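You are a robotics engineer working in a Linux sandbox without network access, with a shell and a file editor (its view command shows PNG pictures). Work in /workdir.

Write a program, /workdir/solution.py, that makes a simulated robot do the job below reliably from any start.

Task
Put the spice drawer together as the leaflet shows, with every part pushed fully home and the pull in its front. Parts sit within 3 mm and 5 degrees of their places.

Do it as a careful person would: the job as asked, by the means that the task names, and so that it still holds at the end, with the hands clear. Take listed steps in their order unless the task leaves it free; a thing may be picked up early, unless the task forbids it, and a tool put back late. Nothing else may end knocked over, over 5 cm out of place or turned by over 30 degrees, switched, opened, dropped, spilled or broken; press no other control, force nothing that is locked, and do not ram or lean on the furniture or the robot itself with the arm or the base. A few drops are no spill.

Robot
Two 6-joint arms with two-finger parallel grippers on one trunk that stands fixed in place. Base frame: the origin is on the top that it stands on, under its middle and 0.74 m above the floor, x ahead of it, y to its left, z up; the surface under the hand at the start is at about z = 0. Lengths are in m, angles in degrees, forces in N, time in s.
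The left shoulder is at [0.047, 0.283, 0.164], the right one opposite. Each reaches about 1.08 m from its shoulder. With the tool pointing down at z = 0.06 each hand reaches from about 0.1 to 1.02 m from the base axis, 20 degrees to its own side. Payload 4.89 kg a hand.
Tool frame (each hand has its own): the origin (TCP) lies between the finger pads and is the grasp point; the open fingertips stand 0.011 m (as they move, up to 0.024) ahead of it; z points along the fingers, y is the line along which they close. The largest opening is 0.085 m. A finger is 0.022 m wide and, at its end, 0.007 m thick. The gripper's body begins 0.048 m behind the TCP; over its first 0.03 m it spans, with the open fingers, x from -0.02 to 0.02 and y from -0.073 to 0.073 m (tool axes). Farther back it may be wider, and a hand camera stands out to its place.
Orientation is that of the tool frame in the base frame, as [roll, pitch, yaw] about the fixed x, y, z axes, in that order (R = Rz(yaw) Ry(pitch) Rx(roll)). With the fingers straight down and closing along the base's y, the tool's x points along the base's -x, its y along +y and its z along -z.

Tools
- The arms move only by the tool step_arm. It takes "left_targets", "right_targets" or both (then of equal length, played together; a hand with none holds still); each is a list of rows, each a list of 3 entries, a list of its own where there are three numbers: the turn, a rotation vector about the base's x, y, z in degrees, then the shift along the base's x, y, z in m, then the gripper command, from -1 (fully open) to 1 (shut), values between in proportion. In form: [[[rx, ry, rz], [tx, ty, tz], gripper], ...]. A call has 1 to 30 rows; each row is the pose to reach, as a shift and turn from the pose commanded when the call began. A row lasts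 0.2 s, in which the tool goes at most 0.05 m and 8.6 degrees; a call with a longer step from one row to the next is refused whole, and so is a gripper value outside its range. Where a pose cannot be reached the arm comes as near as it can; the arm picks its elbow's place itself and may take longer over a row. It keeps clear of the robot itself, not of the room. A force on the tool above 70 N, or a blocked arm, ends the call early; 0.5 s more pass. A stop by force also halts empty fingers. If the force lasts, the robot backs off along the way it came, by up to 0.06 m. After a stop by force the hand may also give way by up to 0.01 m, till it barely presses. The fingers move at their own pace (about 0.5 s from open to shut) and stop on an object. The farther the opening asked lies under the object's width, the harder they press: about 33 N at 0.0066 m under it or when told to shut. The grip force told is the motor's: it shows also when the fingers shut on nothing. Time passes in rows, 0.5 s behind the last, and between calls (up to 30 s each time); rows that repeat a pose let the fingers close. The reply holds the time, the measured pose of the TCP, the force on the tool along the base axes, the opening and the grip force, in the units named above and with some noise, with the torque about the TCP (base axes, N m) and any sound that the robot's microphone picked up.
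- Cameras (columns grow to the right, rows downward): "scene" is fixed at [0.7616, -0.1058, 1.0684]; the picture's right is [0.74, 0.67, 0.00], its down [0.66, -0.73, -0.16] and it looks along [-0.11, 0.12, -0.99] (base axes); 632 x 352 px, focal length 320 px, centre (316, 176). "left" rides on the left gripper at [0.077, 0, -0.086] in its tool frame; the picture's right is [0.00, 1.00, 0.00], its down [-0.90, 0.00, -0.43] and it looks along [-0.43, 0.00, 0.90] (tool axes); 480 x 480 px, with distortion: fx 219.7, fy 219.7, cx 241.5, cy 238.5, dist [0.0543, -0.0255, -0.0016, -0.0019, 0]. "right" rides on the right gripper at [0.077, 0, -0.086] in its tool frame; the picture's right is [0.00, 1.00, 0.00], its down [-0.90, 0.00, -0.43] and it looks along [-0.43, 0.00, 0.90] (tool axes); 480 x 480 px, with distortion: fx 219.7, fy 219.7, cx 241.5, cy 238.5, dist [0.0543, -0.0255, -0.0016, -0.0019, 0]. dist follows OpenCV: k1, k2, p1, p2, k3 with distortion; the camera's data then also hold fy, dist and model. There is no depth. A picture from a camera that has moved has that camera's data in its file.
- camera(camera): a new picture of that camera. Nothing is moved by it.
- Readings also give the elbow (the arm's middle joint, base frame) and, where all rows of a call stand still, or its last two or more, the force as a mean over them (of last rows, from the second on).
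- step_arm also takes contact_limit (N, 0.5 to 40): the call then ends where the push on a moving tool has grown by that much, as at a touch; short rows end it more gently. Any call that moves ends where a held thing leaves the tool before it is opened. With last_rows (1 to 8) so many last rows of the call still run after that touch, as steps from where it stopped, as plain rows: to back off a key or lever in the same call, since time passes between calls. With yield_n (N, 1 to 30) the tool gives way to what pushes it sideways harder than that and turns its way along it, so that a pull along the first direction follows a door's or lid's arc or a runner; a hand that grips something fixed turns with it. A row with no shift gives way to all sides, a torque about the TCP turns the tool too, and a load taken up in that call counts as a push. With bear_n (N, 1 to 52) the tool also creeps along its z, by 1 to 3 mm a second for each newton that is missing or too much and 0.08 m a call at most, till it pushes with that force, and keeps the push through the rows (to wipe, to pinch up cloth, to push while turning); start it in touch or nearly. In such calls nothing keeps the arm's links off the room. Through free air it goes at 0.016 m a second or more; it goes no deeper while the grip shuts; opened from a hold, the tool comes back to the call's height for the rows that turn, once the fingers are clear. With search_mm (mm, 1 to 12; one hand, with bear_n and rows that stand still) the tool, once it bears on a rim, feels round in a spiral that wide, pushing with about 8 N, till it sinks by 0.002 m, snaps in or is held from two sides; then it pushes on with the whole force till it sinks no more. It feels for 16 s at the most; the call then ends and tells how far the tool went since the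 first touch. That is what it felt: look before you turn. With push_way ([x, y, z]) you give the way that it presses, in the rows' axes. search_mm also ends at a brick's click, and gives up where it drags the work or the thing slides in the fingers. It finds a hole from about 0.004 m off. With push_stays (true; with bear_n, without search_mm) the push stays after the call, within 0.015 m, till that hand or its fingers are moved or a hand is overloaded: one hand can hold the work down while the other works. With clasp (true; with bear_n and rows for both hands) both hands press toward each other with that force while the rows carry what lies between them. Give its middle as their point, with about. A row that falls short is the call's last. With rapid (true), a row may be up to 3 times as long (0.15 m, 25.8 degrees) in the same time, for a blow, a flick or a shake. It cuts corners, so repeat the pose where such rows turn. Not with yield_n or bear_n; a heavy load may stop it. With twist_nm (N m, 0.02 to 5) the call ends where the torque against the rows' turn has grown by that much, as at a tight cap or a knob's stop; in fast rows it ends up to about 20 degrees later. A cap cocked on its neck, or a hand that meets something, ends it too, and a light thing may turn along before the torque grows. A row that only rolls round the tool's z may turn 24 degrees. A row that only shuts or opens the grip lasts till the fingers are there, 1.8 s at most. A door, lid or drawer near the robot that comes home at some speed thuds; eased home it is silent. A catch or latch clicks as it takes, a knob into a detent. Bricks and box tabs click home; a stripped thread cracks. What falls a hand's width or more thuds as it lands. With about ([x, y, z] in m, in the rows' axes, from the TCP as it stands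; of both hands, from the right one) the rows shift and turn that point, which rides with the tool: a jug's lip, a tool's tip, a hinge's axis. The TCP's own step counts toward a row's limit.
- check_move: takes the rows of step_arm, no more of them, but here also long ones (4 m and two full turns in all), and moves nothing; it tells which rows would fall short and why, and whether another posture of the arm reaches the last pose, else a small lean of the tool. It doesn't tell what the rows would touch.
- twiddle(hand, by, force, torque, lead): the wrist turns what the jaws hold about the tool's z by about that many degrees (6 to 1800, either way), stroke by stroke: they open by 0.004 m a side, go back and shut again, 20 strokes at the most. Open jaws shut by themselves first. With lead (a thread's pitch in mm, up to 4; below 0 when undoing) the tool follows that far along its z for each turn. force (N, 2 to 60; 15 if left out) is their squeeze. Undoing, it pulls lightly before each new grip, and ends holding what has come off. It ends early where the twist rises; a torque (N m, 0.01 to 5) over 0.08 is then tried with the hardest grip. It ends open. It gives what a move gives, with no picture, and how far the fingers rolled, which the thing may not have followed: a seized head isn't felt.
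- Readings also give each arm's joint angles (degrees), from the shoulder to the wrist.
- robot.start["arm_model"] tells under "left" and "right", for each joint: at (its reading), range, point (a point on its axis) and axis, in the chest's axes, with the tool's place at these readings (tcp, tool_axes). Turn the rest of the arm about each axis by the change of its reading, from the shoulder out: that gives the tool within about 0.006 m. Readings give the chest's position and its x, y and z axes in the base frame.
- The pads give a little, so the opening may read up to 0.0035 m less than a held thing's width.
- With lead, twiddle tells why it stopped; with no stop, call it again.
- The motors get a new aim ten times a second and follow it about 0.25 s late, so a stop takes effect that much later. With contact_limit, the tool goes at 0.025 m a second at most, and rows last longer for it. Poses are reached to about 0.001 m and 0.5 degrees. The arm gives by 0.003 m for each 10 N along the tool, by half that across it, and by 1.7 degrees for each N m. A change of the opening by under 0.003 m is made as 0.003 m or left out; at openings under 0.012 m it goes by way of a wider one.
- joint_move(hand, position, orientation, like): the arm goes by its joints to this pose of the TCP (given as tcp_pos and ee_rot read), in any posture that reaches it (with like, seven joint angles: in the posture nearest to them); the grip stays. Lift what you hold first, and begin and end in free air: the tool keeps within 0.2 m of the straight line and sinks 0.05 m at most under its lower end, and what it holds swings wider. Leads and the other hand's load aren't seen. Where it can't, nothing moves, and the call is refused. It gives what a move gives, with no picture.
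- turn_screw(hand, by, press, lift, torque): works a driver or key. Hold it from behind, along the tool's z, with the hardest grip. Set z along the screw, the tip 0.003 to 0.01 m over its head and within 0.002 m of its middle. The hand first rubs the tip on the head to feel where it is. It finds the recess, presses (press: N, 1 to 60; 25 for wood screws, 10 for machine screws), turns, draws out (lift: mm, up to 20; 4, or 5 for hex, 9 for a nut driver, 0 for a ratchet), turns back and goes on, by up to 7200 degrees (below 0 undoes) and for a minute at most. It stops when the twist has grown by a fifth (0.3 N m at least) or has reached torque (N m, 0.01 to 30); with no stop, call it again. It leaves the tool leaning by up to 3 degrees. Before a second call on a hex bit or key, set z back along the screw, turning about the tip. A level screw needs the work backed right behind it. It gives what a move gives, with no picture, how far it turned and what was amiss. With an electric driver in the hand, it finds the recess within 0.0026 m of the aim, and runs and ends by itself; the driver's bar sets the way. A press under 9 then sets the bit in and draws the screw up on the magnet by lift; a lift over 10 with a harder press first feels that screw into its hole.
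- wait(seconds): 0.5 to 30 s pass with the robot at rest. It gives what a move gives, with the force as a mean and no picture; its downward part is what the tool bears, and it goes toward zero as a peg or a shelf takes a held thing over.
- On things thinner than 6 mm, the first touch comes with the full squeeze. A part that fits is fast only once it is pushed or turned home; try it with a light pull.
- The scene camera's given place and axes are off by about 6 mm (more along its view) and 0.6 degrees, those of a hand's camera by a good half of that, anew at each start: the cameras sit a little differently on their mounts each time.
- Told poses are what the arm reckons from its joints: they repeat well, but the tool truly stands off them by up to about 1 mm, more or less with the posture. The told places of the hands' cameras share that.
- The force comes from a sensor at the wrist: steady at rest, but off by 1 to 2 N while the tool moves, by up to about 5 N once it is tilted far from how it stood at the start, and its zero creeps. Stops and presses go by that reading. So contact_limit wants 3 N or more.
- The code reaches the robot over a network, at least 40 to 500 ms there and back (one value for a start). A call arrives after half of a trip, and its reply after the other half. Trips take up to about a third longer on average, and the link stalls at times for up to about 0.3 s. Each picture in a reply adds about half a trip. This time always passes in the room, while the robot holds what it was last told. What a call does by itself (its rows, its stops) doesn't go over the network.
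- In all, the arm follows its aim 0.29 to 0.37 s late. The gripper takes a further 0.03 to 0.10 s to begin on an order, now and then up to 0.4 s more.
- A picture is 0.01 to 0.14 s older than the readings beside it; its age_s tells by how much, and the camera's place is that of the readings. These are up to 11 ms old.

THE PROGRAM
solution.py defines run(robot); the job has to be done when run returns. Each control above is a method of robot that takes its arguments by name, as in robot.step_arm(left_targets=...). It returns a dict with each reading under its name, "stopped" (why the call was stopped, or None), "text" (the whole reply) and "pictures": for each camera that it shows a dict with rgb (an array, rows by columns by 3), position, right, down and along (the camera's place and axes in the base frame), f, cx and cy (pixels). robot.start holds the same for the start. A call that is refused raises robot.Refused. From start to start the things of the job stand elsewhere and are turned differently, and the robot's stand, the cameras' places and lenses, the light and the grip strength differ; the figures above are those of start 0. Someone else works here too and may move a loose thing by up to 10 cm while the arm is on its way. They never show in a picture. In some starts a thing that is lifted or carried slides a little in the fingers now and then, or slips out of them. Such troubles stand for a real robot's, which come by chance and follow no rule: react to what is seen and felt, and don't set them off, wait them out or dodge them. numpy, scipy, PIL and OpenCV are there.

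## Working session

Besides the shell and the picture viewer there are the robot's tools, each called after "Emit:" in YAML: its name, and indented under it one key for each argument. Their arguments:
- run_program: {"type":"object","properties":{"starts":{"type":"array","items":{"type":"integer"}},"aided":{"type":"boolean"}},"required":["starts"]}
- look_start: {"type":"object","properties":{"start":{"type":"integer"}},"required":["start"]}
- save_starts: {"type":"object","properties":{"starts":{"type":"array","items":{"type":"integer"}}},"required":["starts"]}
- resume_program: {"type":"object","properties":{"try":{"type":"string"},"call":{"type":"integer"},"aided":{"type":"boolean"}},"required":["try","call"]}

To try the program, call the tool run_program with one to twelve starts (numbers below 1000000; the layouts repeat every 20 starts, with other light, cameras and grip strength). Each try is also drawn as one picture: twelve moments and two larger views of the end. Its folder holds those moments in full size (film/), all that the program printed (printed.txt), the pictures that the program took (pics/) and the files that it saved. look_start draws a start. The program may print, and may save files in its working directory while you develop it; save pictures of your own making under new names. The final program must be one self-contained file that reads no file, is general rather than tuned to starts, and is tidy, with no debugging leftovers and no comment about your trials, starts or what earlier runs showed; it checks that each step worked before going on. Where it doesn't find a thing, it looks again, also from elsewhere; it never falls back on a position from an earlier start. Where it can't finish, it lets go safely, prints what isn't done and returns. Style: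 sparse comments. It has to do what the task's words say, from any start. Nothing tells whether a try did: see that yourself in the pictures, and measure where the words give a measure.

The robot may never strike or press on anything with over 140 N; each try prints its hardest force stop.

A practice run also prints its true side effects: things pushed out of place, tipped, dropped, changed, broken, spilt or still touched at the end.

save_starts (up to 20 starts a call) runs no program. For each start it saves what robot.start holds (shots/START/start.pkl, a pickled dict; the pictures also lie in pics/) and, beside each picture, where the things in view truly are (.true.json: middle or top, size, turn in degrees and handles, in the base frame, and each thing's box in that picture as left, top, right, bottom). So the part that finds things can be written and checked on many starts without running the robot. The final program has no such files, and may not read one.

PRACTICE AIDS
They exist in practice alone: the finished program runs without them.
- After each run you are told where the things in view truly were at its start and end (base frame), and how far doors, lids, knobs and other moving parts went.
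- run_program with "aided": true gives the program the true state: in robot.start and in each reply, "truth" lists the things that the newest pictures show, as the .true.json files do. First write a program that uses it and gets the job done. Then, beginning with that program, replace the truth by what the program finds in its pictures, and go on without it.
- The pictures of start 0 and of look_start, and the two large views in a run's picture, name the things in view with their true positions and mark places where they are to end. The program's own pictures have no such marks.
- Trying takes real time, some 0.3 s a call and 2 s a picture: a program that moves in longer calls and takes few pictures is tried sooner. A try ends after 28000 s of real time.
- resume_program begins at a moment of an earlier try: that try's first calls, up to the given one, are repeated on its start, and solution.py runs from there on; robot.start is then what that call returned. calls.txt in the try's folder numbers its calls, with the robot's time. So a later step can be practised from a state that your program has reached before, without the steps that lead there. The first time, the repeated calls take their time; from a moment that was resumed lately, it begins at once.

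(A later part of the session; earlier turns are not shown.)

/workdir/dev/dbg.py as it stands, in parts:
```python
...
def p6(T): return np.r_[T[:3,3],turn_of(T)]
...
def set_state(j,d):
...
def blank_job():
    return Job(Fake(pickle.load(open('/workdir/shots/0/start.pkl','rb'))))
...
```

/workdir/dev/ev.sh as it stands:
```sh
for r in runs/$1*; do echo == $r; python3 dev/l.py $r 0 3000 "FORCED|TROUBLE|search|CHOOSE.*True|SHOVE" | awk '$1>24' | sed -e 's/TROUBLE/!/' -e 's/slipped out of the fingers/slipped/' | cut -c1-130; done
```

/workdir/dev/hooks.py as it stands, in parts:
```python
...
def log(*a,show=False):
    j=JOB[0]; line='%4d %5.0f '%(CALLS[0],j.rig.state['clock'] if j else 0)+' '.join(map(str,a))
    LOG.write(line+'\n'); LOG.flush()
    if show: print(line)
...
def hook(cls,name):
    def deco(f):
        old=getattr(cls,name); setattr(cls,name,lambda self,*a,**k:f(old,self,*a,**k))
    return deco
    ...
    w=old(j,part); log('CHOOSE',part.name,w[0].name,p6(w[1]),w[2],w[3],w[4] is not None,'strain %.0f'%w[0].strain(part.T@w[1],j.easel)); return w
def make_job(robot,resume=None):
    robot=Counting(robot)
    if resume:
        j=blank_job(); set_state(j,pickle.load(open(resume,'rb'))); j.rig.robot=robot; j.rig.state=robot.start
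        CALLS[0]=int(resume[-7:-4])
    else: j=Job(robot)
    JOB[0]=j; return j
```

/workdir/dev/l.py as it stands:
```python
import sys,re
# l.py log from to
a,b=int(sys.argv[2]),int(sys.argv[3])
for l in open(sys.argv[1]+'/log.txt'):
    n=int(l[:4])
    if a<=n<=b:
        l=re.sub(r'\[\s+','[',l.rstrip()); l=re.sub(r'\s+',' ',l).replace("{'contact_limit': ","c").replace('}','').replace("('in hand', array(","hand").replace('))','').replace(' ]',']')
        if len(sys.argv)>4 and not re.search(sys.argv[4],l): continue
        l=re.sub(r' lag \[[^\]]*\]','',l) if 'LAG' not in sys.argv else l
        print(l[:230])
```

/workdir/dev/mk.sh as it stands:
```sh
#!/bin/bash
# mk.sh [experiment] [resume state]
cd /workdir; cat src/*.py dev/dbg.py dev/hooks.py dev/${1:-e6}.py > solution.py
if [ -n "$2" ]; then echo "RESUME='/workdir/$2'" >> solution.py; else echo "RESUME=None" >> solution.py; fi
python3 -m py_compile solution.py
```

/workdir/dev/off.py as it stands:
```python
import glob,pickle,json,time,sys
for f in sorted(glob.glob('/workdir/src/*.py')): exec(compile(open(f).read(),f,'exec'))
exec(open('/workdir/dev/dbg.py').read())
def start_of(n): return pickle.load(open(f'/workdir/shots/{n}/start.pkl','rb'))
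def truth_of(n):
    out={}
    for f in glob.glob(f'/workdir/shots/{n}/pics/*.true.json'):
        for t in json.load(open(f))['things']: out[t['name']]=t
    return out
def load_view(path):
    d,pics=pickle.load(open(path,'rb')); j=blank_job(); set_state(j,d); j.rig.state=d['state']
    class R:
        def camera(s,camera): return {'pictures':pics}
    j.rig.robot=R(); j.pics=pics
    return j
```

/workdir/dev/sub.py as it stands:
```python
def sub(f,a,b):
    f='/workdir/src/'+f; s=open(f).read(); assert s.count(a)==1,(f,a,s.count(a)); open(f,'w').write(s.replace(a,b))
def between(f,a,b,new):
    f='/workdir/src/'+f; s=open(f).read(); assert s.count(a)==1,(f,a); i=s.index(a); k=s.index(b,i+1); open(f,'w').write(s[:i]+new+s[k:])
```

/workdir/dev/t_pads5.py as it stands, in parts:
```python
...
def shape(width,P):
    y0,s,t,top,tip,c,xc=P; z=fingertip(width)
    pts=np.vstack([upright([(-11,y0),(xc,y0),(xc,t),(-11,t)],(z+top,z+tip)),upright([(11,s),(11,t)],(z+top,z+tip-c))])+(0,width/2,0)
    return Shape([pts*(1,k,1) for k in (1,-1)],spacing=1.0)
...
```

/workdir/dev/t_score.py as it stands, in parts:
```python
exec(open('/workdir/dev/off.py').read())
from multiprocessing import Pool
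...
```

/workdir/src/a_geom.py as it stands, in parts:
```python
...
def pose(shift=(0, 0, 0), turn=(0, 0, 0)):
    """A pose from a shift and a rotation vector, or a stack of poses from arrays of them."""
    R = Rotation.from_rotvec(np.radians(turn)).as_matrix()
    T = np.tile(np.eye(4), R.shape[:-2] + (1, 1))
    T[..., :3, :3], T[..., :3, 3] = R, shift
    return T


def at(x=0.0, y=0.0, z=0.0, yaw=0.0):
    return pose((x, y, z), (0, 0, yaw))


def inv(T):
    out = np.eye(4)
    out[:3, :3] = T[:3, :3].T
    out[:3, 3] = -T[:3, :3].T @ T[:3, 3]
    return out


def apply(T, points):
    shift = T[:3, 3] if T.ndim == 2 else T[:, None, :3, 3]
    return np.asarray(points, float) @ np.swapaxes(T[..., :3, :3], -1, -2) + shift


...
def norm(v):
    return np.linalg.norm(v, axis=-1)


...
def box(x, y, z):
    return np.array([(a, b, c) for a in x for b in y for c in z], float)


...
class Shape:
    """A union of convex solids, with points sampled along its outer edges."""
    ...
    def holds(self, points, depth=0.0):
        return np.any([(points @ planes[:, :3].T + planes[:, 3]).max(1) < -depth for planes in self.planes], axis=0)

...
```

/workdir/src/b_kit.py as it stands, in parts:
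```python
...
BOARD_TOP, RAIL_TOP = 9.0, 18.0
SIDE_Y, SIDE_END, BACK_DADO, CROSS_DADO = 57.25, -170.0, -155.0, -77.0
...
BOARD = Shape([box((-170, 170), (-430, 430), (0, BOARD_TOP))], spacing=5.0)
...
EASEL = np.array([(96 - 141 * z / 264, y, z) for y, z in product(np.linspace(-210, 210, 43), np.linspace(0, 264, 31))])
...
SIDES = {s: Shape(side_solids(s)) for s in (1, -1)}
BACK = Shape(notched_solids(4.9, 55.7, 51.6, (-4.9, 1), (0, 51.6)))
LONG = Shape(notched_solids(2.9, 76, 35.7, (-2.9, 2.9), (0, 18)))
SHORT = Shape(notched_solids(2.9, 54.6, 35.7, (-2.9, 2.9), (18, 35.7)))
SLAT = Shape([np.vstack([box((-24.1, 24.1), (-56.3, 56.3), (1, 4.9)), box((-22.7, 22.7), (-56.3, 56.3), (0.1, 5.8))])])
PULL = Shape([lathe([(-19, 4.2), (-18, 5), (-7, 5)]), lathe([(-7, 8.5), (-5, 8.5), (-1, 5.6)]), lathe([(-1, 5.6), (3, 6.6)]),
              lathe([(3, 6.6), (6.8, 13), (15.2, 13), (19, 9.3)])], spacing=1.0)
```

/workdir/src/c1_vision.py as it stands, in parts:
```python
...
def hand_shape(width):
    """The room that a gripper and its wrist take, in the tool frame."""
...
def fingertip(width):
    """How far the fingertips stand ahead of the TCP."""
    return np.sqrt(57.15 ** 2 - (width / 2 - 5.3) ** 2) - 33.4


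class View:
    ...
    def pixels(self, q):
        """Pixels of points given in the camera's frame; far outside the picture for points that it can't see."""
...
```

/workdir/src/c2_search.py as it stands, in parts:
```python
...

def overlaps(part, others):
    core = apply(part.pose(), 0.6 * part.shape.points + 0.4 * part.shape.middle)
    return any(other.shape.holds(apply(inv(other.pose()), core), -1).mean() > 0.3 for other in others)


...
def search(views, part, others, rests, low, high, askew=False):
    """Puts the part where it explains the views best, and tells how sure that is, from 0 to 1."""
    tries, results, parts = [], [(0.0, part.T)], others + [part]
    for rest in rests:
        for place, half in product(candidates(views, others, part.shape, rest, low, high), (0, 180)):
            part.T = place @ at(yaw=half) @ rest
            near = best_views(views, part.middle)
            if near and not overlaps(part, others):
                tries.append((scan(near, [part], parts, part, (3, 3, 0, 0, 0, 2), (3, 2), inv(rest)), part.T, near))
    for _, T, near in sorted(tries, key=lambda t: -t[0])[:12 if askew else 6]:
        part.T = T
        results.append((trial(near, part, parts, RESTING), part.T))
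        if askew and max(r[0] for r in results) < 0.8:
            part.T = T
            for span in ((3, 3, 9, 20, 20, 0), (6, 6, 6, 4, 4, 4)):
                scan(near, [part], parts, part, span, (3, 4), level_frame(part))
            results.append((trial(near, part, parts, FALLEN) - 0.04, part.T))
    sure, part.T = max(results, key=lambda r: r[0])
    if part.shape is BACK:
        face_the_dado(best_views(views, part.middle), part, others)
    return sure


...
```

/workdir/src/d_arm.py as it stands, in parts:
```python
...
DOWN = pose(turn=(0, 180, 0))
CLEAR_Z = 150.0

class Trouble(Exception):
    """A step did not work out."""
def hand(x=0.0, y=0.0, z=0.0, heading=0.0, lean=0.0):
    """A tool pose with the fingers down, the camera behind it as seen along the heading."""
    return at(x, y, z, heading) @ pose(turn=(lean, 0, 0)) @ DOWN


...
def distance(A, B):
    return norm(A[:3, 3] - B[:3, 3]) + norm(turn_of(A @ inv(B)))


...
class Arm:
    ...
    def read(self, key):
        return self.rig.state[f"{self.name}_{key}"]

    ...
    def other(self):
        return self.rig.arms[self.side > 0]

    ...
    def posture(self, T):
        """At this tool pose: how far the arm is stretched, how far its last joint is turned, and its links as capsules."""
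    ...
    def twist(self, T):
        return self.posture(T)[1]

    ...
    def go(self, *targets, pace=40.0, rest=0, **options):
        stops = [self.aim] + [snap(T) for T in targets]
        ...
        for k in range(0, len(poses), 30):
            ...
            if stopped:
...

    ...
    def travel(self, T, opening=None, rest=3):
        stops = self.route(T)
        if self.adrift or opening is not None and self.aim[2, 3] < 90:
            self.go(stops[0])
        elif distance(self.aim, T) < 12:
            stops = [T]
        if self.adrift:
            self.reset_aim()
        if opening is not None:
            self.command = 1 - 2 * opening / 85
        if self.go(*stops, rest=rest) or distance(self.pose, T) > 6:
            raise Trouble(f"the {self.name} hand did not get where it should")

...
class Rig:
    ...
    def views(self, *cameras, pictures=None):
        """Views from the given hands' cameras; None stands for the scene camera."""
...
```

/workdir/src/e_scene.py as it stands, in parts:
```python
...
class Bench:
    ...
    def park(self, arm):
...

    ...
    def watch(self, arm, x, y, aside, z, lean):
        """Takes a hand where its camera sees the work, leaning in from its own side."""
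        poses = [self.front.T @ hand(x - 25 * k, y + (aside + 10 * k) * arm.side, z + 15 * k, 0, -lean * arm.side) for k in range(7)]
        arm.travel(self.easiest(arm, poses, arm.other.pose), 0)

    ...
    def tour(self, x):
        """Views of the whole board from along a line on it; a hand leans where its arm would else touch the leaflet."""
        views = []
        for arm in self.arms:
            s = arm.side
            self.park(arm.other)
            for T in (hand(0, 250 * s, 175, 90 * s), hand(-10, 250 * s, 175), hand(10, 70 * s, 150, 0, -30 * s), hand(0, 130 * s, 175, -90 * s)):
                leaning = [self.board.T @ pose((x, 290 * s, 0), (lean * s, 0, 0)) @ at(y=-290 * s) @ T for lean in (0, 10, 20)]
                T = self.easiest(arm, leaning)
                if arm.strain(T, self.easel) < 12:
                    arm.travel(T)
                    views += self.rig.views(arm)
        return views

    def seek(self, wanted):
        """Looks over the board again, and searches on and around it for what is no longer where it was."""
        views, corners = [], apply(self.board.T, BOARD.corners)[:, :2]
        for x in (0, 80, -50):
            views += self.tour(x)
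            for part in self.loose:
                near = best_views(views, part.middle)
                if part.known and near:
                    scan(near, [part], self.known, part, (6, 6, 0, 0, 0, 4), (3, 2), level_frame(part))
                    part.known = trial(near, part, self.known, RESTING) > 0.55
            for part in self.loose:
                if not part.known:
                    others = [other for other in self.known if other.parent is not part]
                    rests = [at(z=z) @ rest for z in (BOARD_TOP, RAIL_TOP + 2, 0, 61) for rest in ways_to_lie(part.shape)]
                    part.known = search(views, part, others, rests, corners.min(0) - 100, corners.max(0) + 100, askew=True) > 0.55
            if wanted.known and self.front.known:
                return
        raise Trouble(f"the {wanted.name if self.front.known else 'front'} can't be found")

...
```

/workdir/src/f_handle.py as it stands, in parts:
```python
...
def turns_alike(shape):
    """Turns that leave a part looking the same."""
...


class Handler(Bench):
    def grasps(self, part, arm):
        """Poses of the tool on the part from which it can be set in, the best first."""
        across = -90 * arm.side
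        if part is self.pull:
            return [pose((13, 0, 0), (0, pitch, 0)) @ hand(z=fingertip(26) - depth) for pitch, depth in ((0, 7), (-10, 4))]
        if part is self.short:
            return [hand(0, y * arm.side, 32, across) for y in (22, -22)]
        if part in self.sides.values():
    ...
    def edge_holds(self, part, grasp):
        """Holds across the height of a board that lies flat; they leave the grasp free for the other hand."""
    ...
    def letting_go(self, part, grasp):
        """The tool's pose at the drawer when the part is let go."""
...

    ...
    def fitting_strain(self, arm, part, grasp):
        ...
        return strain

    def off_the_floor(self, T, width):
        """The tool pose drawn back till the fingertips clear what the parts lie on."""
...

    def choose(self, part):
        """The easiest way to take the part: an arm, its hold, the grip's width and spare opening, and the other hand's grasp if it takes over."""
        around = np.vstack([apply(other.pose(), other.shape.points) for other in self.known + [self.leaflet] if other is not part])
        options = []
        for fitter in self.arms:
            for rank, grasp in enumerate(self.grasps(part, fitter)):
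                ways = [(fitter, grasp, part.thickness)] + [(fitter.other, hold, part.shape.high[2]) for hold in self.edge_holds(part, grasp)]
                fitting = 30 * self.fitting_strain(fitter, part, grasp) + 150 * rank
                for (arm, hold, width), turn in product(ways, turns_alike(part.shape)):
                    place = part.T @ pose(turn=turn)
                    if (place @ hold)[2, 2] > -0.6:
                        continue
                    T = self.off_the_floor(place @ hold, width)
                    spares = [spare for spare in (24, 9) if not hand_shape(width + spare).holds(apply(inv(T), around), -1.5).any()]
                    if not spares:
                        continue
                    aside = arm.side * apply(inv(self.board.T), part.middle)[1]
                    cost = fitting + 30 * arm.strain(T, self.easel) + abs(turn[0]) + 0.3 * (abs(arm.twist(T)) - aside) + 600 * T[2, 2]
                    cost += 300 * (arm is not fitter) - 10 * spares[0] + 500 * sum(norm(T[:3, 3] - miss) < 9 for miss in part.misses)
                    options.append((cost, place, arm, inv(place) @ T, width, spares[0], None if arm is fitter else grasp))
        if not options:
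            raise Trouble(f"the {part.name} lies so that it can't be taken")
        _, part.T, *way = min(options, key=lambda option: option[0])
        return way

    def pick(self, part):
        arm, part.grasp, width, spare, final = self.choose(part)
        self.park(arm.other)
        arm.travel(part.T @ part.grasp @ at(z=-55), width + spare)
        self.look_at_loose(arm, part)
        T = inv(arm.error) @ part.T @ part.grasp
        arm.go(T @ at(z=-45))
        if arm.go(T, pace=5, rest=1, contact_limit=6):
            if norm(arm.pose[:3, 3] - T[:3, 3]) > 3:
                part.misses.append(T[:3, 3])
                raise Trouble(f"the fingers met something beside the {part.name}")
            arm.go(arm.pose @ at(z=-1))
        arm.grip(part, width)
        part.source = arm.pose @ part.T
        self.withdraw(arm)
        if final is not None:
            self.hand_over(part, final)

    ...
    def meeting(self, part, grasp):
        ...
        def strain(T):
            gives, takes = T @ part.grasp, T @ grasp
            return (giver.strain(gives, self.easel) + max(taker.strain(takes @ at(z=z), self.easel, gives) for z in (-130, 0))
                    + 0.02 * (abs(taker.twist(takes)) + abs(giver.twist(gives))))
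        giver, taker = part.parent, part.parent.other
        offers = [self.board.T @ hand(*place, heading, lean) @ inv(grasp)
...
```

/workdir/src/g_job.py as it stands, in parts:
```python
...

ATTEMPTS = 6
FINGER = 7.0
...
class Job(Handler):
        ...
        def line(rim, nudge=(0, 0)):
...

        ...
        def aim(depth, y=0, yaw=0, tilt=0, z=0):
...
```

```bash
cd /workdir; cat > dev/t_chock.py <<'E'
exec(open('/workdir/dev/off.py').read())
import dev.ortho as O
fs=sorted(glob.glob('runs/040_start102/v*.pkl'))[-9:-1]
ims=[]
for k,f in enumerate(fs):
    j=load_view(f); arm=[a for a in j.arms if a.name in j.pics][0]; v=j.rig.views(arm)[0]
    eye=apply(inv(j.board.T),v.pose()[:3,3]); print(k,f,arm.name,eye)
    s=3; x,y=np.meshgrid(np.arange(-170,170,1/s),np.arange(-430,430,1/s)); P=apply(j.board.T,np.dstack([x,y,np.full(x.shape,float(sys.argv[1]))]).reshape(-1,3))
    uv=v.pixels(apply(inv(v.pose()),P)).reshape(*x.shape,2).astype(np.float32)
    im=cv2.remap(v.rgb[:,:,::-1],uv[...,0],uv[...,1],cv2.INTER_CUBIC)
    for a in range(-160,171,20): cv2.line(im,((a+170)*s,0),((a+170)*s,im.shape[0]),(0,255,255) if a%100==0 else (90,90,90),1)
    for a in range(-420,431,20):
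        cv2.line(im,(0,(a+430)*s),(im.shape[1],(a+430)*s),(0,255,255) if a%100==0 else (90,90,90),1); cv2.putText(im,str(a),(0,(a+430)*s),0,0.5,(0,0,255))
    ims.append(im)
cv2.imwrite('v/a.jpg',np.hstack([ims[int(sys.argv[2])][(430+110)*3:(430+380)*3],ims[int(sys.argv[3])][(430-380)*3:(430-110)*3]]))
E
PYTHONPATH=$PYTHONPATH:. python3 dev/t_chock.py 14 0 4
```

```text
0 runs/040_start102/v177.pkl left [ -0.19 173.78 262.55]
1 runs/040_start102/v178.pkl left [-86.11 249.9  262.79]
2 runs/040_start102/v179.pkl left [-65.49 114.58 225.98]
3 runs/040_start102/v180.pkl left [  0.35 206.1  262.91]
4 runs/040_start102/v181.pkl right [   0.79 -172.79  266.93]
5 runs/040_start102/v182.pkl right [ -86.51 -249.44  266.43]
6 runs/040_start102/v183.pkl right [ -66.04 -115.4   229.67]
7 runs/040_start102/v184.pkl right [   1.53 -207.25  266.66]
```

View /workdir/v/a.jpg

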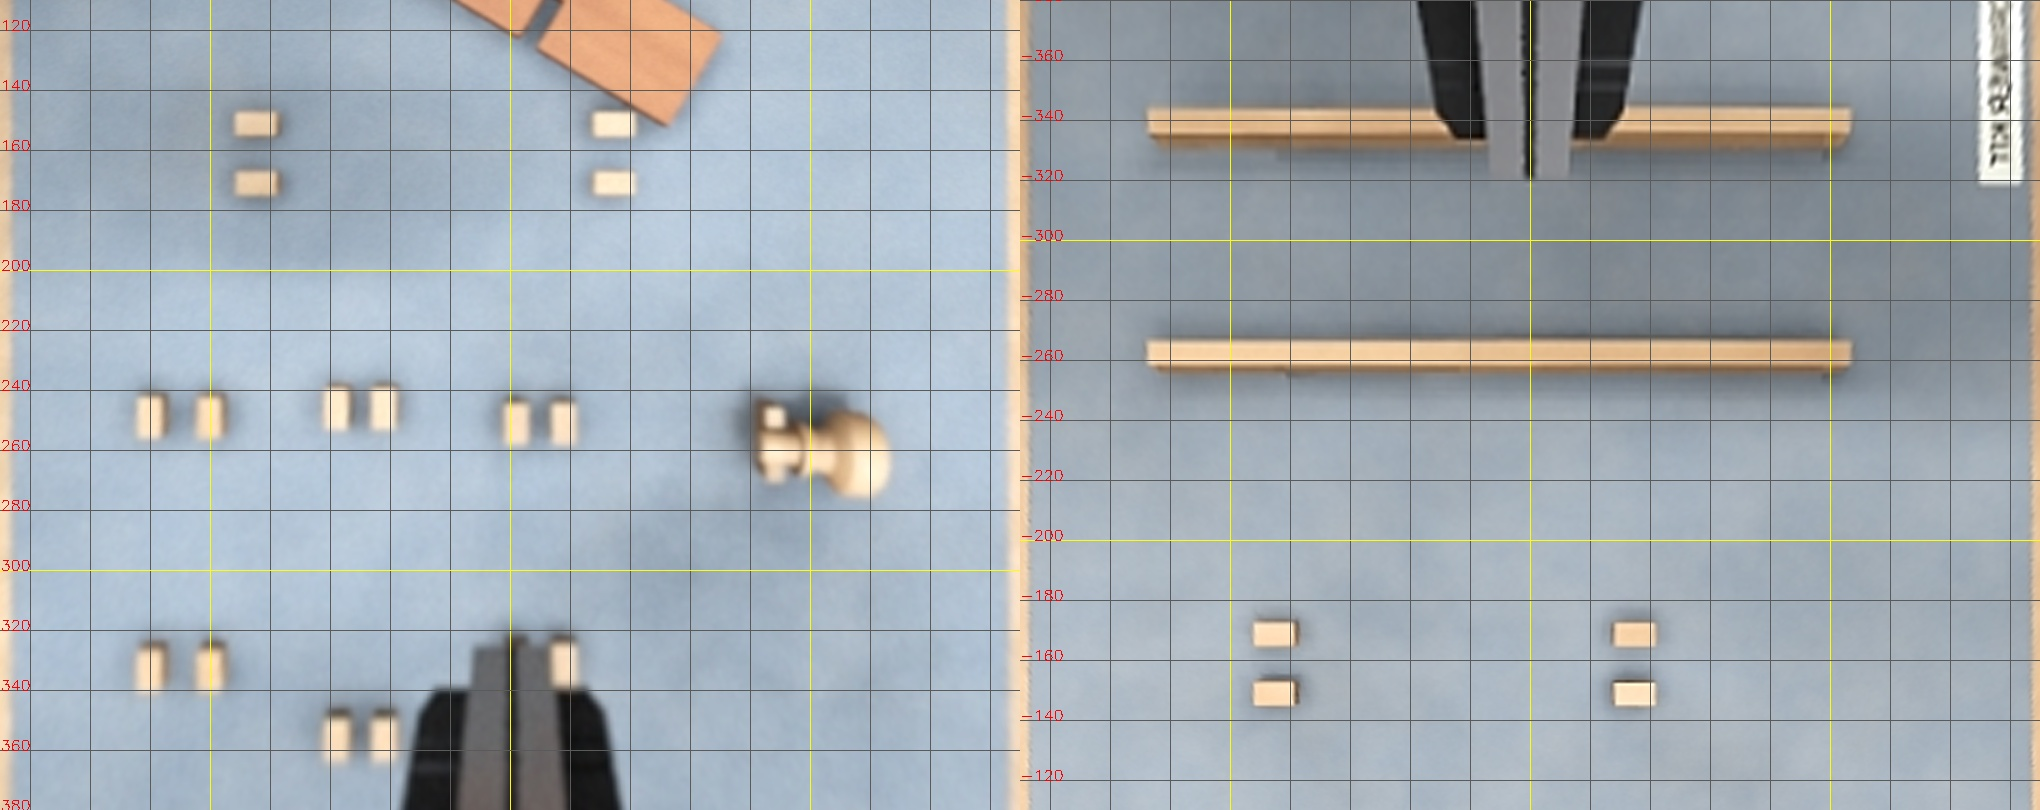

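```bash
cd /workdir; python3 - <<'E'
exec(open('dev/sub.py').read())
s=open('src/b_kit.py').read()
s+='''

def chocks(spots, half_thick):
    return [box((x - 7, x + 7), (s * (half_thick + 0.7), s * (half_thick + 8.7)), (0, 4)) for x in spots for s in (1, -1)]


# What holds each part on the board as it is laid out.
STANDS = {shape: Shape(solids).points for shape, solids in [
    *((side, chocks((-139, -20), 5)) for side in SIDES.values()),
    *((shape, [p[:, [1, 0, 2]] for p in chocks((-y, y), shape.high[0])]) for shape, y in ((BACK, 42), (LONG, 55), (SHORT, 40))),
    (SLAT, [box((-43, 43), (y - 4, y + 4), (z - 4.5, z)) for y in (38, -38) for z in (0, -4.5)]),
    (PULL, [box((-17, -8), (y - 6, y + 6), (z - 7, z)) for y in (7, -7) for z in (1, -6)])]}
'''
open('src/b_kit.py','w').write(s)
sub('c2_search.py','''    sure, part.T = max(results, key=lambda r: r[0])
''','''    sure, part.T = max((r for r in results if not overlaps(part.shape, r[1], others)), key=lambda r: r[0], default=(0.0, part.T))
''')
sub('c2_search.py','tries, results, parts = [], [(0.0, part.T)], others + [part]','tries, results, parts = [], [], others + [part]')
sub('c2_search.py','not overlaps(part, others):','not overlaps(part.shape, part.T, others):')
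sub('c2_search.py','''def overlaps(part, others):
    core = apply(part.pose(), 0.6 * part.shape.points + 0.4 * part.shape.middle)
''','''def overlaps(shape, T, others):
    core = apply(T, 0.6 * shape.points + 0.4 * shape.middle)
''')
sub('e_scene.py','others = [other for other in self.known if other.parent is not part]','others = [other for other in self.known + [self.board] if other.parent is not part]')
between('f_handle.py','    def choose(self','    def pick(self','''    def around(self, part):
        """Points on all that a hand or the part may run into."""
        return np.vstack([apply(other.pose(), other.shape.points) for other in self.known + [self.leaflet] if other is not part]
                         + [apply(other.stand, STANDS[other.shape]) for other in self.parts[1:] if other.stand is not None])

    def choose(self, part):
        """The easiest way to take the part: an arm, its hold, the grip's width and spare opening, and the other hand's grasp if it takes over."""
        around, options = self.around(part), []
        for fitter in self.arms:
            for rank, grasp in enumerate(self.grasps(part, fitter)):
                ways = [(fitter, grasp, part.thickness)] + [(fitter.other, hold, part.shape.high[2]) for hold in self.edge_holds(part, grasp)]
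                fitting = 30 * self.fitting_strain(fitter, part, grasp) + 150 * rank
                for (arm, hold, width), turn in product(ways, turns_alike(part.shape)):
                    place = part.T @ pose(turn=turn)
                    if (place @ hold)[2, 2] > -0.6:
                        continue
                    T = self.off_the_floor(place @ hold, width)
                    if not (has_room(T, width, around) and has_room(T, width + 9, around)):
                        continue
                    spare = 24 if has_room(T, width + 24, around) else 9
                    aside = arm.side * apply(inv(self.board.T), part.middle)[1]
                    cost = fitting + 30 * arm.strain(T, self.easel) + abs(turn[0]) + 0.3 * (abs(arm.twist(T)) - aside) + 600 * T[2, 2]
                    cost += 300 * (arm is not fitter) - 10 * spare + 500 * sum(norm(T[:3, 3] - miss) < 9 for miss in part.misses)
                    options.append((cost, place, arm, inv(place) @ T, width, spare, None if arm is fitter else grasp))
        if not options:
            self.drag(part)
            raise Trouble(f"the {part.name} lay so that it could not be taken")
        _, part.T, *way = min(options, key=lambda option: option[0])
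        return way

    def drag(self, part):
        """Presses the shut fingertips on the part and draws it toward free room."""
        def crowding(shift):
            swept = sum(part.shape.holds(apply(inv(pose(k * shift) @ part.T), around), -1).sum() for k in np.linspace(0.1, 1, 10))
            beyond = np.abs(apply(inv(self.board.T), part.middle + shift)[:2]) - BOARD.high[:2] + 40
            return swept + 100 * np.exp(-tall.query(points + shift)[0] / 25).mean() + max(*beyond, 0)
        around, points = self.around(part), apply(part.T, part.shape.points)
        tall = cKDTree(around[around[:, 2] > RAIL_TOP + 5])
        shift = min((apply(at(yaw=yaw), (way, 0, 0)) for yaw in range(0, 360, 15) for way in (30, 60)), key=crowding)
        reach = 0.6 * (points[norm(points - part.middle).argmax()] - part.middle)
        touches = [hand(*(part.middle + k * reach)[:2], points[:, 2].max() + fingertip(0), heading)
                   for k in (0, 0.5, -0.5, 1, -1) for heading in range(0, 360, 30)]
        options = [(arm, T) for T in touches for arm in self.arms if has_room(T, 0, around) and arm.strain(T, self.easel) < 15]
        if options:
            arm, T = options[0]
            self.park(arm.other)
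            arm.travel(at(z=10) @ T, 0)
            part.known = False
            if arm.go(at(z=points[:, 2].min() - points[:, 2].max()) @ T, pace=3, contact_limit=4):
                arm.shift(shift, pace=5, bear_n=5)
            arm.aim, arm.adrift = arm.pose, True

''')
sub('f_handle.py','class Handler(Bench):','''def has_room(T, opening, points):
    return not hand_shape(opening).holds(apply(inv(T), points), -1.5).any()


class Handler(Bench):''')
sub('f_handle.py','''            return (giver.strain(gives, self.easel) + max(taker.strain(takes @ at(z=z), self.easel, gives) for z in (-130, 0))
                    + 0.02 * (abs(taker.twist(takes)) + abs(giver.twist(gives))))
''','''            strains = [taker.strain(takes @ at(z=z), self.easel, gives) + giver.strain(gives @ at(z=z), self.easel) for z in (-130, 0)]
            return max(strains) + 0.02 * (abs(taker.twist(takes)) + abs(giver.twist(gives)))
''')
s=open('dev/hooks.py').read()
s=s.replace("def make_job","""@hook(Job,'drag')
def _(old,j,part):
    log('SHOVE',part.name); old(j,part)
def make_job"""); open('dev/hooks.py','w').write(s)
E
ls runs/040_start10[23]/s*.pkl | tr '\n' ' '
cat > dev/t_drag.py <<'E'
exec(open('/workdir/dev/off.py').read())
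for f in sys.argv[1:]:
    f,name=f.split(':'); j=blank_job(); d=pickle.load(open('runs/'+f+'.pkl','rb')); set_state(j,d); j.rig.state=d['state']
    part=[p for p in j.parts if p.name.startswith(name)][0]
    Arm.travel=lambda a,T,*k,**o: print('travel',a.name,p6(inv(j.board.T)@T))
    Arm.go=lambda a,T,*k,**o: print('go',a.name,p6(inv(j.board.T)@T),o) or True
    Arm.shift=lambda a,s,**o: print('shift',s,o)
    t=time.time(); print(f,p6(inv(j.board.T)@part.T))
    try: w=j.choose(part); print(w[0].name,p6(w[1]),w[2:4],w[4] is not None)
    except Trouble as e: print(e)
    print('%.1f s'%(time.time()-t))
E
python3 dev/t_drag.py 040_start102/s580:short 040_start103/s405:long 040_start103/s432:long 039_start100/s153:first
```

```text
runs/040_start102/s023.pkl runs/040_start102/s031.pkl runs/040_start102/s070.pkl runs/040_start102/s078.pkl runs/040_start102/s133.pkl runs/040_start102/s141.pkl runs/040_start102/s193.pkl runs/040_start102/s202.pkl runs/040_start102/s253.pkl runs/040_start102/s268.pkl runs/040_start102/s294.pkl runs/040_start102/s325.pkl runs/040_start102/s376.pkl runs/040_start102/s385.pkl runs/040_start102/s427.pkl runs/040_start102/s435.pkl runs/040_start102/s477.pkl runs/040_start102/s549.pkl runs/040_start102/s557.pkl runs/040_start102/s580.pkl runs/040_start102/s604.pkl runs/040_start102/s628.pkl runs/040_start102/s652.pkl runs/040_start102/s676.pkl runs/040_start103/s023.pkl runs/040_start103/s031.pkl runs/040_start103/s070.pkl runs/040_start103/s078.pkl runs/040_start103/s122.pkl runs/040_start103/s141.pkl runs/040_start103/s193.pkl runs/040_start103/s201.pkl runs/040_start103/s202.pkl runs/040_start103/s257.pkl runs/040_start103/s265.pkl runs/040_start103/s315.pkl runs/040_start103/s324.pkl runs/040_start103/s366.pkl runs/040_start103/s374.pkl runs/040_start103/s405.pkl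 runs/040_start103/s432.pkl runs/040_start103/s456.pkl runs/040_start103/s480.pkl runs/040_start103/s504.pkl 040_start102/s580 [  5.72 123.4   11.78  45.97  81.24 -46.01]
travel right [-221.07 -234.25  640.47   -0.17 -179.98    0.09]
travel left [  14.91  108.13   48.21   -0.17 -179.98    0.09]
go left [  14.91  108.11   32.36   -0.17 -179.98    0.09] {'pace': 3, 'contact_limit': 4}
shift [51.96 30.    0.  ] {'pace': 5, 'bear_n': 5}
the short divider lay so that it could not be taken
1.8 s
040_start103/s405 [-34.86  91.65  11.86 -61.63 -73.89 -61.77]
travel left [-38.06 109.23  48.35   0.02 179.95  -0.02]
go left [-38.05 109.23  32.38   0.02 179.95  -0.02] {'pace': 3, 'contact_limit': 4}
shift [-25.98  15.     0.  ] {'pace': 5, 'bear_n': 5}
the long divider lay so that it could not be taken
1.8 s
040_start103/s432 [-32.87  79.71  11.83 -78.31  62.96  78.22]
travel right [-219.93 -284.62  639.92    0.02  179.95   -0.02]
travel left [-36.72  97.15  48.25   0.02 179.95  -0.02]
go left [-36.7   97.15  32.4    0.02 179.95  -0.02] {'pace': 3, 'contact_limit': 4}
shift [-15.    25.98   0.  ] {'pace': 5, 'bear_n': 5}
the long divider lay so that it could not be taken
1.8 s
039_start100/s153 [ -31.78 -258.62   17.79   -9.58    1.56   -2.22]
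right [   0.     16.     18.6  -127.28  127.28    0.  ] [48, 9] False
0.9 s
```

```bash
cd /workdir; dev/mk.sh e6 runs/040_start102/s580.pkl
```

```text
(no output)
```

Emit:
resume_program:
  try: "040_start102"
  call: 580
  aided: true

```text
start 102: the program ran to its end; ended at 1896 s after 171 calls; force stops 0; side effects: none; picture: runs/041_start102/film.png
truly, at the start (base frame, m): left drawer side middle [0.521, -0.165, 0.035], turned 90.0 degrees; right drawer side middle [0.521, 0.155, 0.035], turned 90.0 degrees; cedar bottom slat middle [0.455, -0.305, 0.021], turned 93.0 degrees; cedar bottom slat middle [0.54, -0.305, 0.021], turned 88.0 degrees; cedar bottom slat middle [0.625, -0.305, 0.021], turned 92.0 degrees; ash drawer back middle [0.44, 0.285, 0.035], turned 90.0 degrees; long cherry divider middle [0.5, 0.295, 0.027], turned 90.0 degrees; short cherry divider middle [0.56, 0.285, 0.027], turned 90.0 degrees; turned beech pull middle [0.649, 0.251, 0.022], turned 90.0 degrees; walnut drawer front middle [0.614, -0.005, 0.038], turned 90.0 degrees; spice drawer kit board middle [0.55, -0.005, 0.011], turned 90.0 degrees
truly, at the end (base frame, m): left drawer side middle [0.531, -0.064, 0.035], turned 93.0 degrees; right drawer side middle [0.526, 0.051, 0.035], turned 92.0 degrees; cedar bottom slat middle [0.487, -0.009, 0.017], turned 92.0 degrees; cedar bottom slat middle [0.583, -0.004, 0.017], turned -88.0 degrees; cedar bottom slat middle [0.535, -0.007, 0.017], turned -88.0 degrees; ash drawer back middle [0.458, -0.01, 0.035], turned 92.0 degrees; long cherry divider middle [0.535, -0.006, 0.038], turned 3.0 degrees; short cherry divider middle [0.535, -0.006, 0.038], turned 92.0 degrees; turned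 beech pull middle [0.633, -0.002, 0.04], turned 94.0 degrees
 584  1552 TROUBLE the short divider lay so that it could not be taken
done [0.48 0.4 ]
```

```bash
cd /workdir; dev/ev.sh 041;  python3 dev/l.py runs/041_start102 580 600 | cut -c1-200 | head -30
```

```text
== runs/041_start102
 580 1538 SHOVE short divider
 584 1552 ! the short divider lay so that it could not be taken
 606 1598 search short divider 0.94 [27.05 131.63 11.75 46.13 81.2 -46.14] mid [586.77 111.68 11.72]
 611 1642 CHOOSE short divider left [-20.55 41.6 17.85 -69.28 69.28 -69.28] 35.7 24 True strain 0
 580 1538 SAVED s580
 580 1538 INSTALL short divider 0
 580 1538 SHOVE short divider
 581 1544 r 17 at [329.7 -239.8 640.2] F [-0.1 0.8 -0.6] M [-0.13 0.02 0.] w 0.0
 582 1547 l 12 at [566.1 102.9 48.2] F [0.4 -0.3 0.1] M [0.07 0.06 0.] w 0.0
 583 1549 l 6 c4 at [565.8 103.3 38.1] F [0. 0. 0.9] M [0.02 0. 0.] w 0.0 stopped in row 6 (left hand): the force on the tool changed by as much as was asked; the commanded pose now lies on the row's 
 584 1549 TRUE short cherry divider [586. 111. 12.] yaw 31.0 tilt 90
 584 1552 l 13 {'bear_n': 5 at [618. 133. 38.1] F [-2.6 -0.4 3.1] M [0.05 -0.14 -0.03] w 0.0
 584 1552 TROUBLE the short divider lay so that it could not be taken
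 584 1552 SAVED s584
 584 1552 INSTALL short divider 1
 585 1554 l 3 at [617.5 133.2 149.3] F [0.5 -0.5 0.2] M [0.12 0.06 -0.05] w 0.0
 587 1559 l 17 at [329.8 239.6 639.9] F [0.7 0.4 -0.3] M [-0.02 0.09 -0.05] w 0.0
 588 1563 l 18 at [549.7 244.8 175.3] F [0.5 -0.9 -0.1] M [0.16 0.06 -0.03] w 0.0
 590 1568 l 17 at [540. 245.2 174.2] F [0.8 0.2 0.3] M [0.01 0.1 -0.03] w 0.0
 592 1571 l 10 at [560.5 64.8 150.2] F [1.3 -0.4 0.1] M [0.11 0.2 -0.13] w 0.0
 594 1575 l 17 at [551.5 124.8 175.3] F [0.7 -0.5 0.1] M [0.12 0.11 -0.03] w 0.0
 596 1580 l 16 at [330.1 239.9 639.8] F [0.4 -0.8 -0.1] M [0.15 0.02 -0.02] w 0.0
 597 1581 r 1 at [330. -239.9 639.9] F [0.1 0.7 -0.7] M [-0.13 0.02 0.] w 0.0
 599 1586 r 18 at [550.6 -255.1 175.3] F [0. 1.1 -0.3] M [-0.2 0.03 0.] w 0.0
```

```bash
cd /workdir; grep -h -E "leaflet" runs/038_start92/log.txt | sed -e 's/  */ /g' | cut -c1-200; cat dev/t_park.py; sed -n 1,30p dev/t_choice.py
```

```text
 23 60 board [500.5 44.86 0.01 0.02 0.01 0.04] leaflet [179.36 108.95 0. 0. 0. 5.6 ] [array([ 1.23, -0.47, -0.99, 0.12, 0.18, 0.19]), array([ 3.34, -2.9 , -6.31, 0.23, -0.08, 0.07])]
 31 95 TRUE spice drawer leaflet [205. 110. 133.] yaw 91.0 tilt 0
 31 100 NEAR leaflet -11 link 1 row 13/17 (end -11) [451. 234. 207. -0. 169.14 -61.56]
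 44 124 NEAR leaflet -11 link 1 row 1/14 (end 42) [ 451. 234. 207. 0. -169.14 61.56]
 134 322 NEAR leaflet -7 link 1 row 16/16 (end -7) [602. 49. 57. 121.48 123.43 -11.7 ]
 135 324 NEAR leaflet -6 link 1 row 1/6 (end -5) [598.67 49. 57. 121.48 123.43 -11.7 ]
 153 357 NEAR leaflet -0 link 1 row 1/3 (end 8) [595.53 55.13 88.4 121.37 123.47 -11.62]
 245 551 NEAR leaflet -16 link 1 row 16/18 (end -16) [545. 180. 184. -2.21 168.65 -61.38]
 248 551 TRUE spice drawer leaflet [197. 109. 133.] yaw 91.0 tilt 0
 248 558 NEAR leaflet -16 link 1 row 1/18 (end 13) [545. 180. 184. -2.21 168.65 -61.38]
 264 587 NEAR leaflet -15 link 1 row 17/19 (end -15) [537. 180. 184. -2.94 168.48 -61.32]
 267 593 NEAR leaflet -15 link 1 row 1/15 (end 42) [537. 180. 184. -2.94 168.48 -61.32]
exec(open('/workdir/dev/off.py').read())
L=pickle.load(open('/workdir/dev/layouts.pkl','rb'))
j=load_view('/workdir/runs/032_start52/v009.pkl'); rel=[inv(j.board.T)@p.T for p in j.parts]
def clear(a,T): return min(j.easel.query(np.linspace(p,q,40))[0].min()-r for p,q,r in a.posture(T)[2])
def apart(a,T,B):
    return min(cdist(np.linspace(p,q,20),np.linspace(c,d,20)).min()-r-s for (p,q,r),(c,d,s) in product(a.posture(T)[2][1:]+[(*apply(T,[(0,0,-70),(0,0,0)]),40)],a.other.posture(B)[2][1:]+[(*apply(B,[(0,0,-70),(0,0,0)]),40)]))
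parks=[(520,220,480),(450,260,620),(420,300,620),(400,220,640),(380,260,600),(330,240,640)]
res={p:[] for p in parks}
for n in range(20):
    j.board.T,j.leaflet.T=L[n]; j.easel=cKDTree(apply(j.leaflet.T,EASEL))
    for p,T in zip(j.parts,rel): p.T=j.board.T@T
    work=[]
    for p in j.parts[1:]:
        a,g,w,f=j.choose(p); work+=[(a,a.above(p.T@g)),(a,p.T@g),(a,a.above(j.letting_go(p,g)))]
    for P in parks:
        ps={a:hand(P[0],P[1]*a.side,P[2]) for a in j.arms}
        res[P].append((min(clear(a,ps[a]) for a in j.arms),min(apart(a,T,ps[a.other]) for a,T in work),apart(j.arms[0],*ps.values()),j.arms[0].posture(ps[j.arms[0]])[0]))
for P in parks:
    r=np.array(res[P]); print(P,'stretch %.0f both %.0f'%(r[0,3],r[0,2])); print('  leaf',r[:,0].round().astype(int)); print('  arm ',r[:,1].round().astype(int))
exec(open('/workdir/dev/off.py').read())
L=pickle.load(open('/workdir/dev/layouts.pkl','rb'))
j=load_view('/workdir/runs/032_start52/v009.pkl'); rel=[inv(j.board.T)@p.T for p in j.parts]
for n in range(20):
    j.board.T,j.leaflet.T=L[n]; j.easel=cKDTree(apply(j.leaflet.T,EASEL))
    for p,T in zip(j.parts,rel): p.T=j.board.T@T
    out=[]; t=time.time()
    for p in j.parts[1:]:
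        a,g,w,f=j.choose(p); k=int(np.argmin([distance(g,G) for G in j.grasps(p,a)]))
        s='%s%s %2.0f/%2.0f'%(a.name[0],k or ' ',a.strain(p.T@g,j.easel),j.fitting_strain(a,p,g))
        if p in (j.slats[0],j.pull):
            B=inv(j.front.T)@j.bracing(a.other,p,g); s+=' (%.0f,%.0f)'%tuple(-np.degrees(np.arcsin(B[:2,2])))
        out.append(s)
    print('%2d'%n,' | '.join(out),'%.0fs'%(time.time()-t))
```

```bash
cd /workdir; cat > dev/t_watch.py <<'E'
exec(open('/workdir/dev/off.py').read())
L=pickle.load(open('/workdir/dev/layouts.pkl','rb'))
j=load_view('/workdir/runs/032_start52/v009.pkl'); rel=[inv(j.board.T)@p.T for p in j.parts]
def clear(a,T): return min(j.easel.query(np.linspace(p,q,40))[0].min()-r for p,q,r in a.posture(T)[2])
def setup(n):
    j.board.T,j.leaflet.T=L[n]; j.easel=cKDTree(apply(j.leaflet.T,EASEL))
    for p,T in zip(j.parts,rel): p.T=j.board.T@T
W=dict(rs=(36,57,72,108,40),ls=(36,-57,72,108,40),slat=(-110,0,101,100,35),back=(-45,0,101,110,35),long=(-5,0,80,115,40),short=(35,0,101,110,35),pull=(125,0,75,85,40),sq=(15,0,75,130,30))
if __name__=='__main__':
  for n in range(20):
    setup(n); out=[]
    for name,(x,y,aside,z,lean) in W.items():
        for a in j.arms:
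            s=a.side
            c=[clear(a,j.front.T@hand(x-25*k,y+(aside+10*k)*s,z+15*k,0,-lean*s)) for k in range(7)]
            if c[0]<3:
                c2=[clear(a,j.front.T@at(x+30,y,0,s*d)@at(-30)@hand(0,aside*s,z,0,-lean*s)) for d in (15,30,45,60,-30,-60)]
                c3=[clear(a,j.front.T@hand(x,y+(aside+d)*s,z-0.3*d,0,-(lean+d/3)*s)) for d in (20,40)]
                out.append('   %s %s %s orbit %s out %s'%(name,a.name[0],np.round(c).astype(int),np.round(c2).astype(int),np.round(c3).astype(int)))
    if out: print(n,j.leaflet.T[:2,3]); print('\n'.join(out))
E
python3 dev/t_watch.py
```

```text
0 [212.   133.92]
   pull l [-4  7 16 25 33 41 48] orbit [  9  19  30  40 -43 -49] out [-11 -19]
1 [199.  46.]
   rs l [-6 -1  5  9 13 17 19] orbit [  1   9  19  31 -19 -28] out [-8 -7]
   ls l [-1  8 16 24 32 39 45] orbit [ 10  20  32  44 -26 -45] out [ -7 -12]
   short l [-1  5 12 18 23 27 31] orbit [ 10  21  35  49 -22 -35] out [-6 -9]
   pull l [-21 -16 -10  -4   2   7  13] orbit [-16 -11  -2   7 -26 -37] out [-19 -14]
2 [203. -23.]
   pull r [-2  4 10 17 24 30 36] orbit [  3   8  14  21  -9 -23] out [0 3]
4 [205.  25.]
   pull l [-10  -2   7  15  24  32  40] orbit [ -3   4  12  19 -20 -36] out [-9 -6]
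6 [ 207. -239.]
   pull r [-15  -6   2   9  15  21  25] orbit [  4  18  29  38 -48 -46] out [-27 -39]
9 [189.92  66.88]
   rs l [ 3 10 17 23 28 33 36] orbit [ 13  23  36  49 -24 -45] out [ -7 -15]
   pull l [-20 -11  -2   6  14  21  28] orbit [ -9   2  13  23 -46 -44] out [-28 -34]
10 [229. 118.]
   rs l [-10  -3   3   9  14  18  22] orbit [  0  11  24  38 -34 -44] out [-21 -33]
   short l [-1  7 14 20 26 32 36] orbit [ 13  27  42  57 -30 -47] out [-11 -22]
   pull l [-30 -21 -14  -6   1   8  14] orbit [-18  -7   5  17 -45 -45] out [-38 -47]
11 [219. -30.]
   pull r [ 0  3  8 12 17 21 26] orbit [  2   5   9  15  -5 -20] out [3 7]
12 [182. 109.]
   rs l [-37 -31 -25 -21 -17 -13 -10] orbit [-27 -17  -3  12 -46 -44] out [-45 -46]
   ls l [-19 -12  -4   3  10  16  22] orbit [ -8   4  17  31 -40 -47] out [-30 -40]
   back l [-9 -2  4 10 14 18 11] orbit [  4  19  37  43 -29 -44] out [-22 -36]
   long l [-18 -12  -5   1   6  10  14] orbit [ -7   5  21  38 -38 -46] out [-31 -42]
   short l [-26 -20 -14  -8  -3   2   6] orbit [-14   0  16  32 -46 -48] out [-38 -45]
   pull l [-46 -43 -37 -32 -26 -20 -14] orbit [-41 -30 -19  -5 -43 -44] out [-47 -45]
   sq l [-8 -2  5 11 16 21 25] orbit [  3  16  29  41 -29 -46] out [-20 -32]
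17 [227. 141.]
   pull l [-3  6 15 23 31 37 43] orbit [  9  20  30  41 -41 -47] out [-11 -20]
18 [207. -16.]
   pull r [-1  5 11 18 26 33 40] orbit [  3   6  11  17  -7 -23] out [2 6]
19 [204. -42.]
   rs r [-5 -3  0  3  6  9 12] orbit [ -4  -1   5  14  -9 -19] out [-3 -1]
   ls r [  1   2   3   1  -2  -6 -10] orbit [ 1  1  0  4 -1 -8] out [ 3 -4]
   back r [ 1  3  4  5  3 -2 -7] orbit [  4  10  21  37  -2 -10] out [ 2 -1]
   long r [ 0  1  2  3  4  3 -2] orbit [  0   3  10  21  -3 -12] out [1 3]
   short r [-1  0  1  2  3  4  0] orbit [ -1   1   7  17  -4 -13] out [1 3]
   pull r [-3 -2 -1  0  1  2  3] orbit [ -4  -5  -8 -10  -7 -18] out [-1  1]
   sq r [-2  1  4  6  9 11 11] orbit [  2   8  16  25  -5 -13] out [0 1]
```

```bash
cd /workdir; cat > dev/t_watch2.py <<'E'
__name__='x'
exec(open('/workdir/dev/t_watch.py').read())
def apart(a,T,B):
    return min(cdist(np.linspace(p,q,20),np.linspace(c,d,20)).min()-r-s for (p,q,r),(c,d,s) in product(a.posture(T)[2][2:],a.other.posture(B)[2][2:]))
P=dict(rs=(j.sides[1],90),ls=(j.sides[-1],90),slat=(j.slats[0],0),back=(j.back,84),long=(j.long,79),short=(j.short,73),pull=(j.pull,0))
for n in range(20):
    setup(n); out=[]
    for name,(p,up) in P.items():
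        x,y,aside,z,lean=W[name]; h,g,*_=j.choose(p); a=h.other; s=a.side
        B=at(z=up)@j.letting_go(p,g)
        if name=='pull': B=j.front.T@p.home@at(36)@g
        if name=='slat': B=j.front.T@at(SIDE_END-36,0,9)@g
        o=[]
        for orb,K in ((0,7),(3,8),(5,8)):
            ps=[j.front.T@at(x+30,y,0,orb*k*s)@hand(-30-25*k,(aside+10*k)*s,z+15*k,0,-lean*s) for k in range(K)]
            k=int(np.argmin([a.strain(T,j.easel,B) for T in ps])); o.append((k,int(clear(a,ps[k])),int(apart(a,ps[k],B))))
        if o[0][0] or o[0][1]<5: out.append('   %s %s %s holder %d'%(name,a.name[0],o,clear(h,j.letting_go(p,g))))
    if out: print(n); print('\n'.join(out))
E
python3 dev/t_watch2.py
```

```text
1
   ls l [(2, 16, 61), (1, 10, 57), (1, 12, 53)] holder 78
2
   pull r [(2, 10, 60), (2, 13, 50), (2, 15, 44)] holder 37
6
   pull r [(4, 15, 84), (2, 10, 50), (2, 16, 44)] holder 258
10
   ls l [(1, 13, 62), (1, 16, 57), (1, 17, 53)] holder 155
11
   pull r [(3, 12, 70), (2, 9, 50), (2, 11, 44)] holder 51
12
   rs l [(6, -10, 107), (5, 11, 51), (4, 11, 34)] holder 117
   ls l [(4, 10, 78), (3, 13, 49), (3, 19, 38)] holder 140
   back l [(3, 9, 95), (2, 10, 79), (2, 16, 69)] holder 109
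   long l [(5, 10, 101), (3, 11, 58), (3, 19, 47)] holder 143
   short l [(6, 5, 145), (4, 15, 93), (3, 11, 80)] holder 147
   pull l [(6, -14, 121), (6, 14, 78), (5, 14, 44)] holder 108
18
   pull r [(2, 11, 60), (2, 14, 50), (2, 16, 44)] holder 49
19
   rs r [(6, 11, 107), (4, 14, 54), (3, 11, 37)] holder 97
   ls r [(2, 2, 61), (3, 2, 49), (4, 6, 34)] holder 71
   back r [(3, 5, 95), (3, 10, 73), (3, 15, 58)] holder 134
   long r [(4, 4, 86), (4, 11, 64), (3, 10, 47)] holder 102
   short r [(5, 3, 133), (5, 14, 94), (4, 14, 72)] holder 106
   pull r [(6, 2, 121), (7, 15, 94), (6, 19, 55)] holder 50
```

```bash
cd /workdir; python3 - <<'E'
exec(open('dev/sub.py').read())
sub('e_scene.py','''        poses = [self.front.T @ hand(x - 25 * k, y + (aside + 10 * k) * arm.side, z + 15 * k, 0, -lean * arm.side) for k in range(7)]
''','''        s = arm.side
        poses = [self.front.T @ at(x + 30, y, z + 15 * k, 3 * k * s) @ hand(-30 - 25 * k, (aside + 10 * k) * s, 0, 0, -lean * s) for k in range(8)]
''')
sub('c2_search.py','core), -1).mean()','core)).mean()')
sub('d_arm.py','''        if self.go(*stops, rest=rest) or distance(self.pose, T) > 6:
''','''        if T[2, 3] < LOW_Z:
            stopped = self.go(*stops[:-1]) or self.go(T, pace=10, rest=rest, contact_limit=15)
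        else:
            stopped = self.go(*stops, rest=rest)
        if stopped or distance(self.pose, T) > 6:
''')
sub('d_arm.py','CLEAR_Z = 150.0','CLEAR_Z, LOW_Z = 150.0, 85.0')
sub('d_arm.py','self.aim[2, 3] < 90','self.aim[2, 3] < LOW_Z')
sub('g_job.py','ATTEMPTS = 6','ATTEMPTS = 8')
E
dev/mk.sh e12
```

```text
(no output)
```

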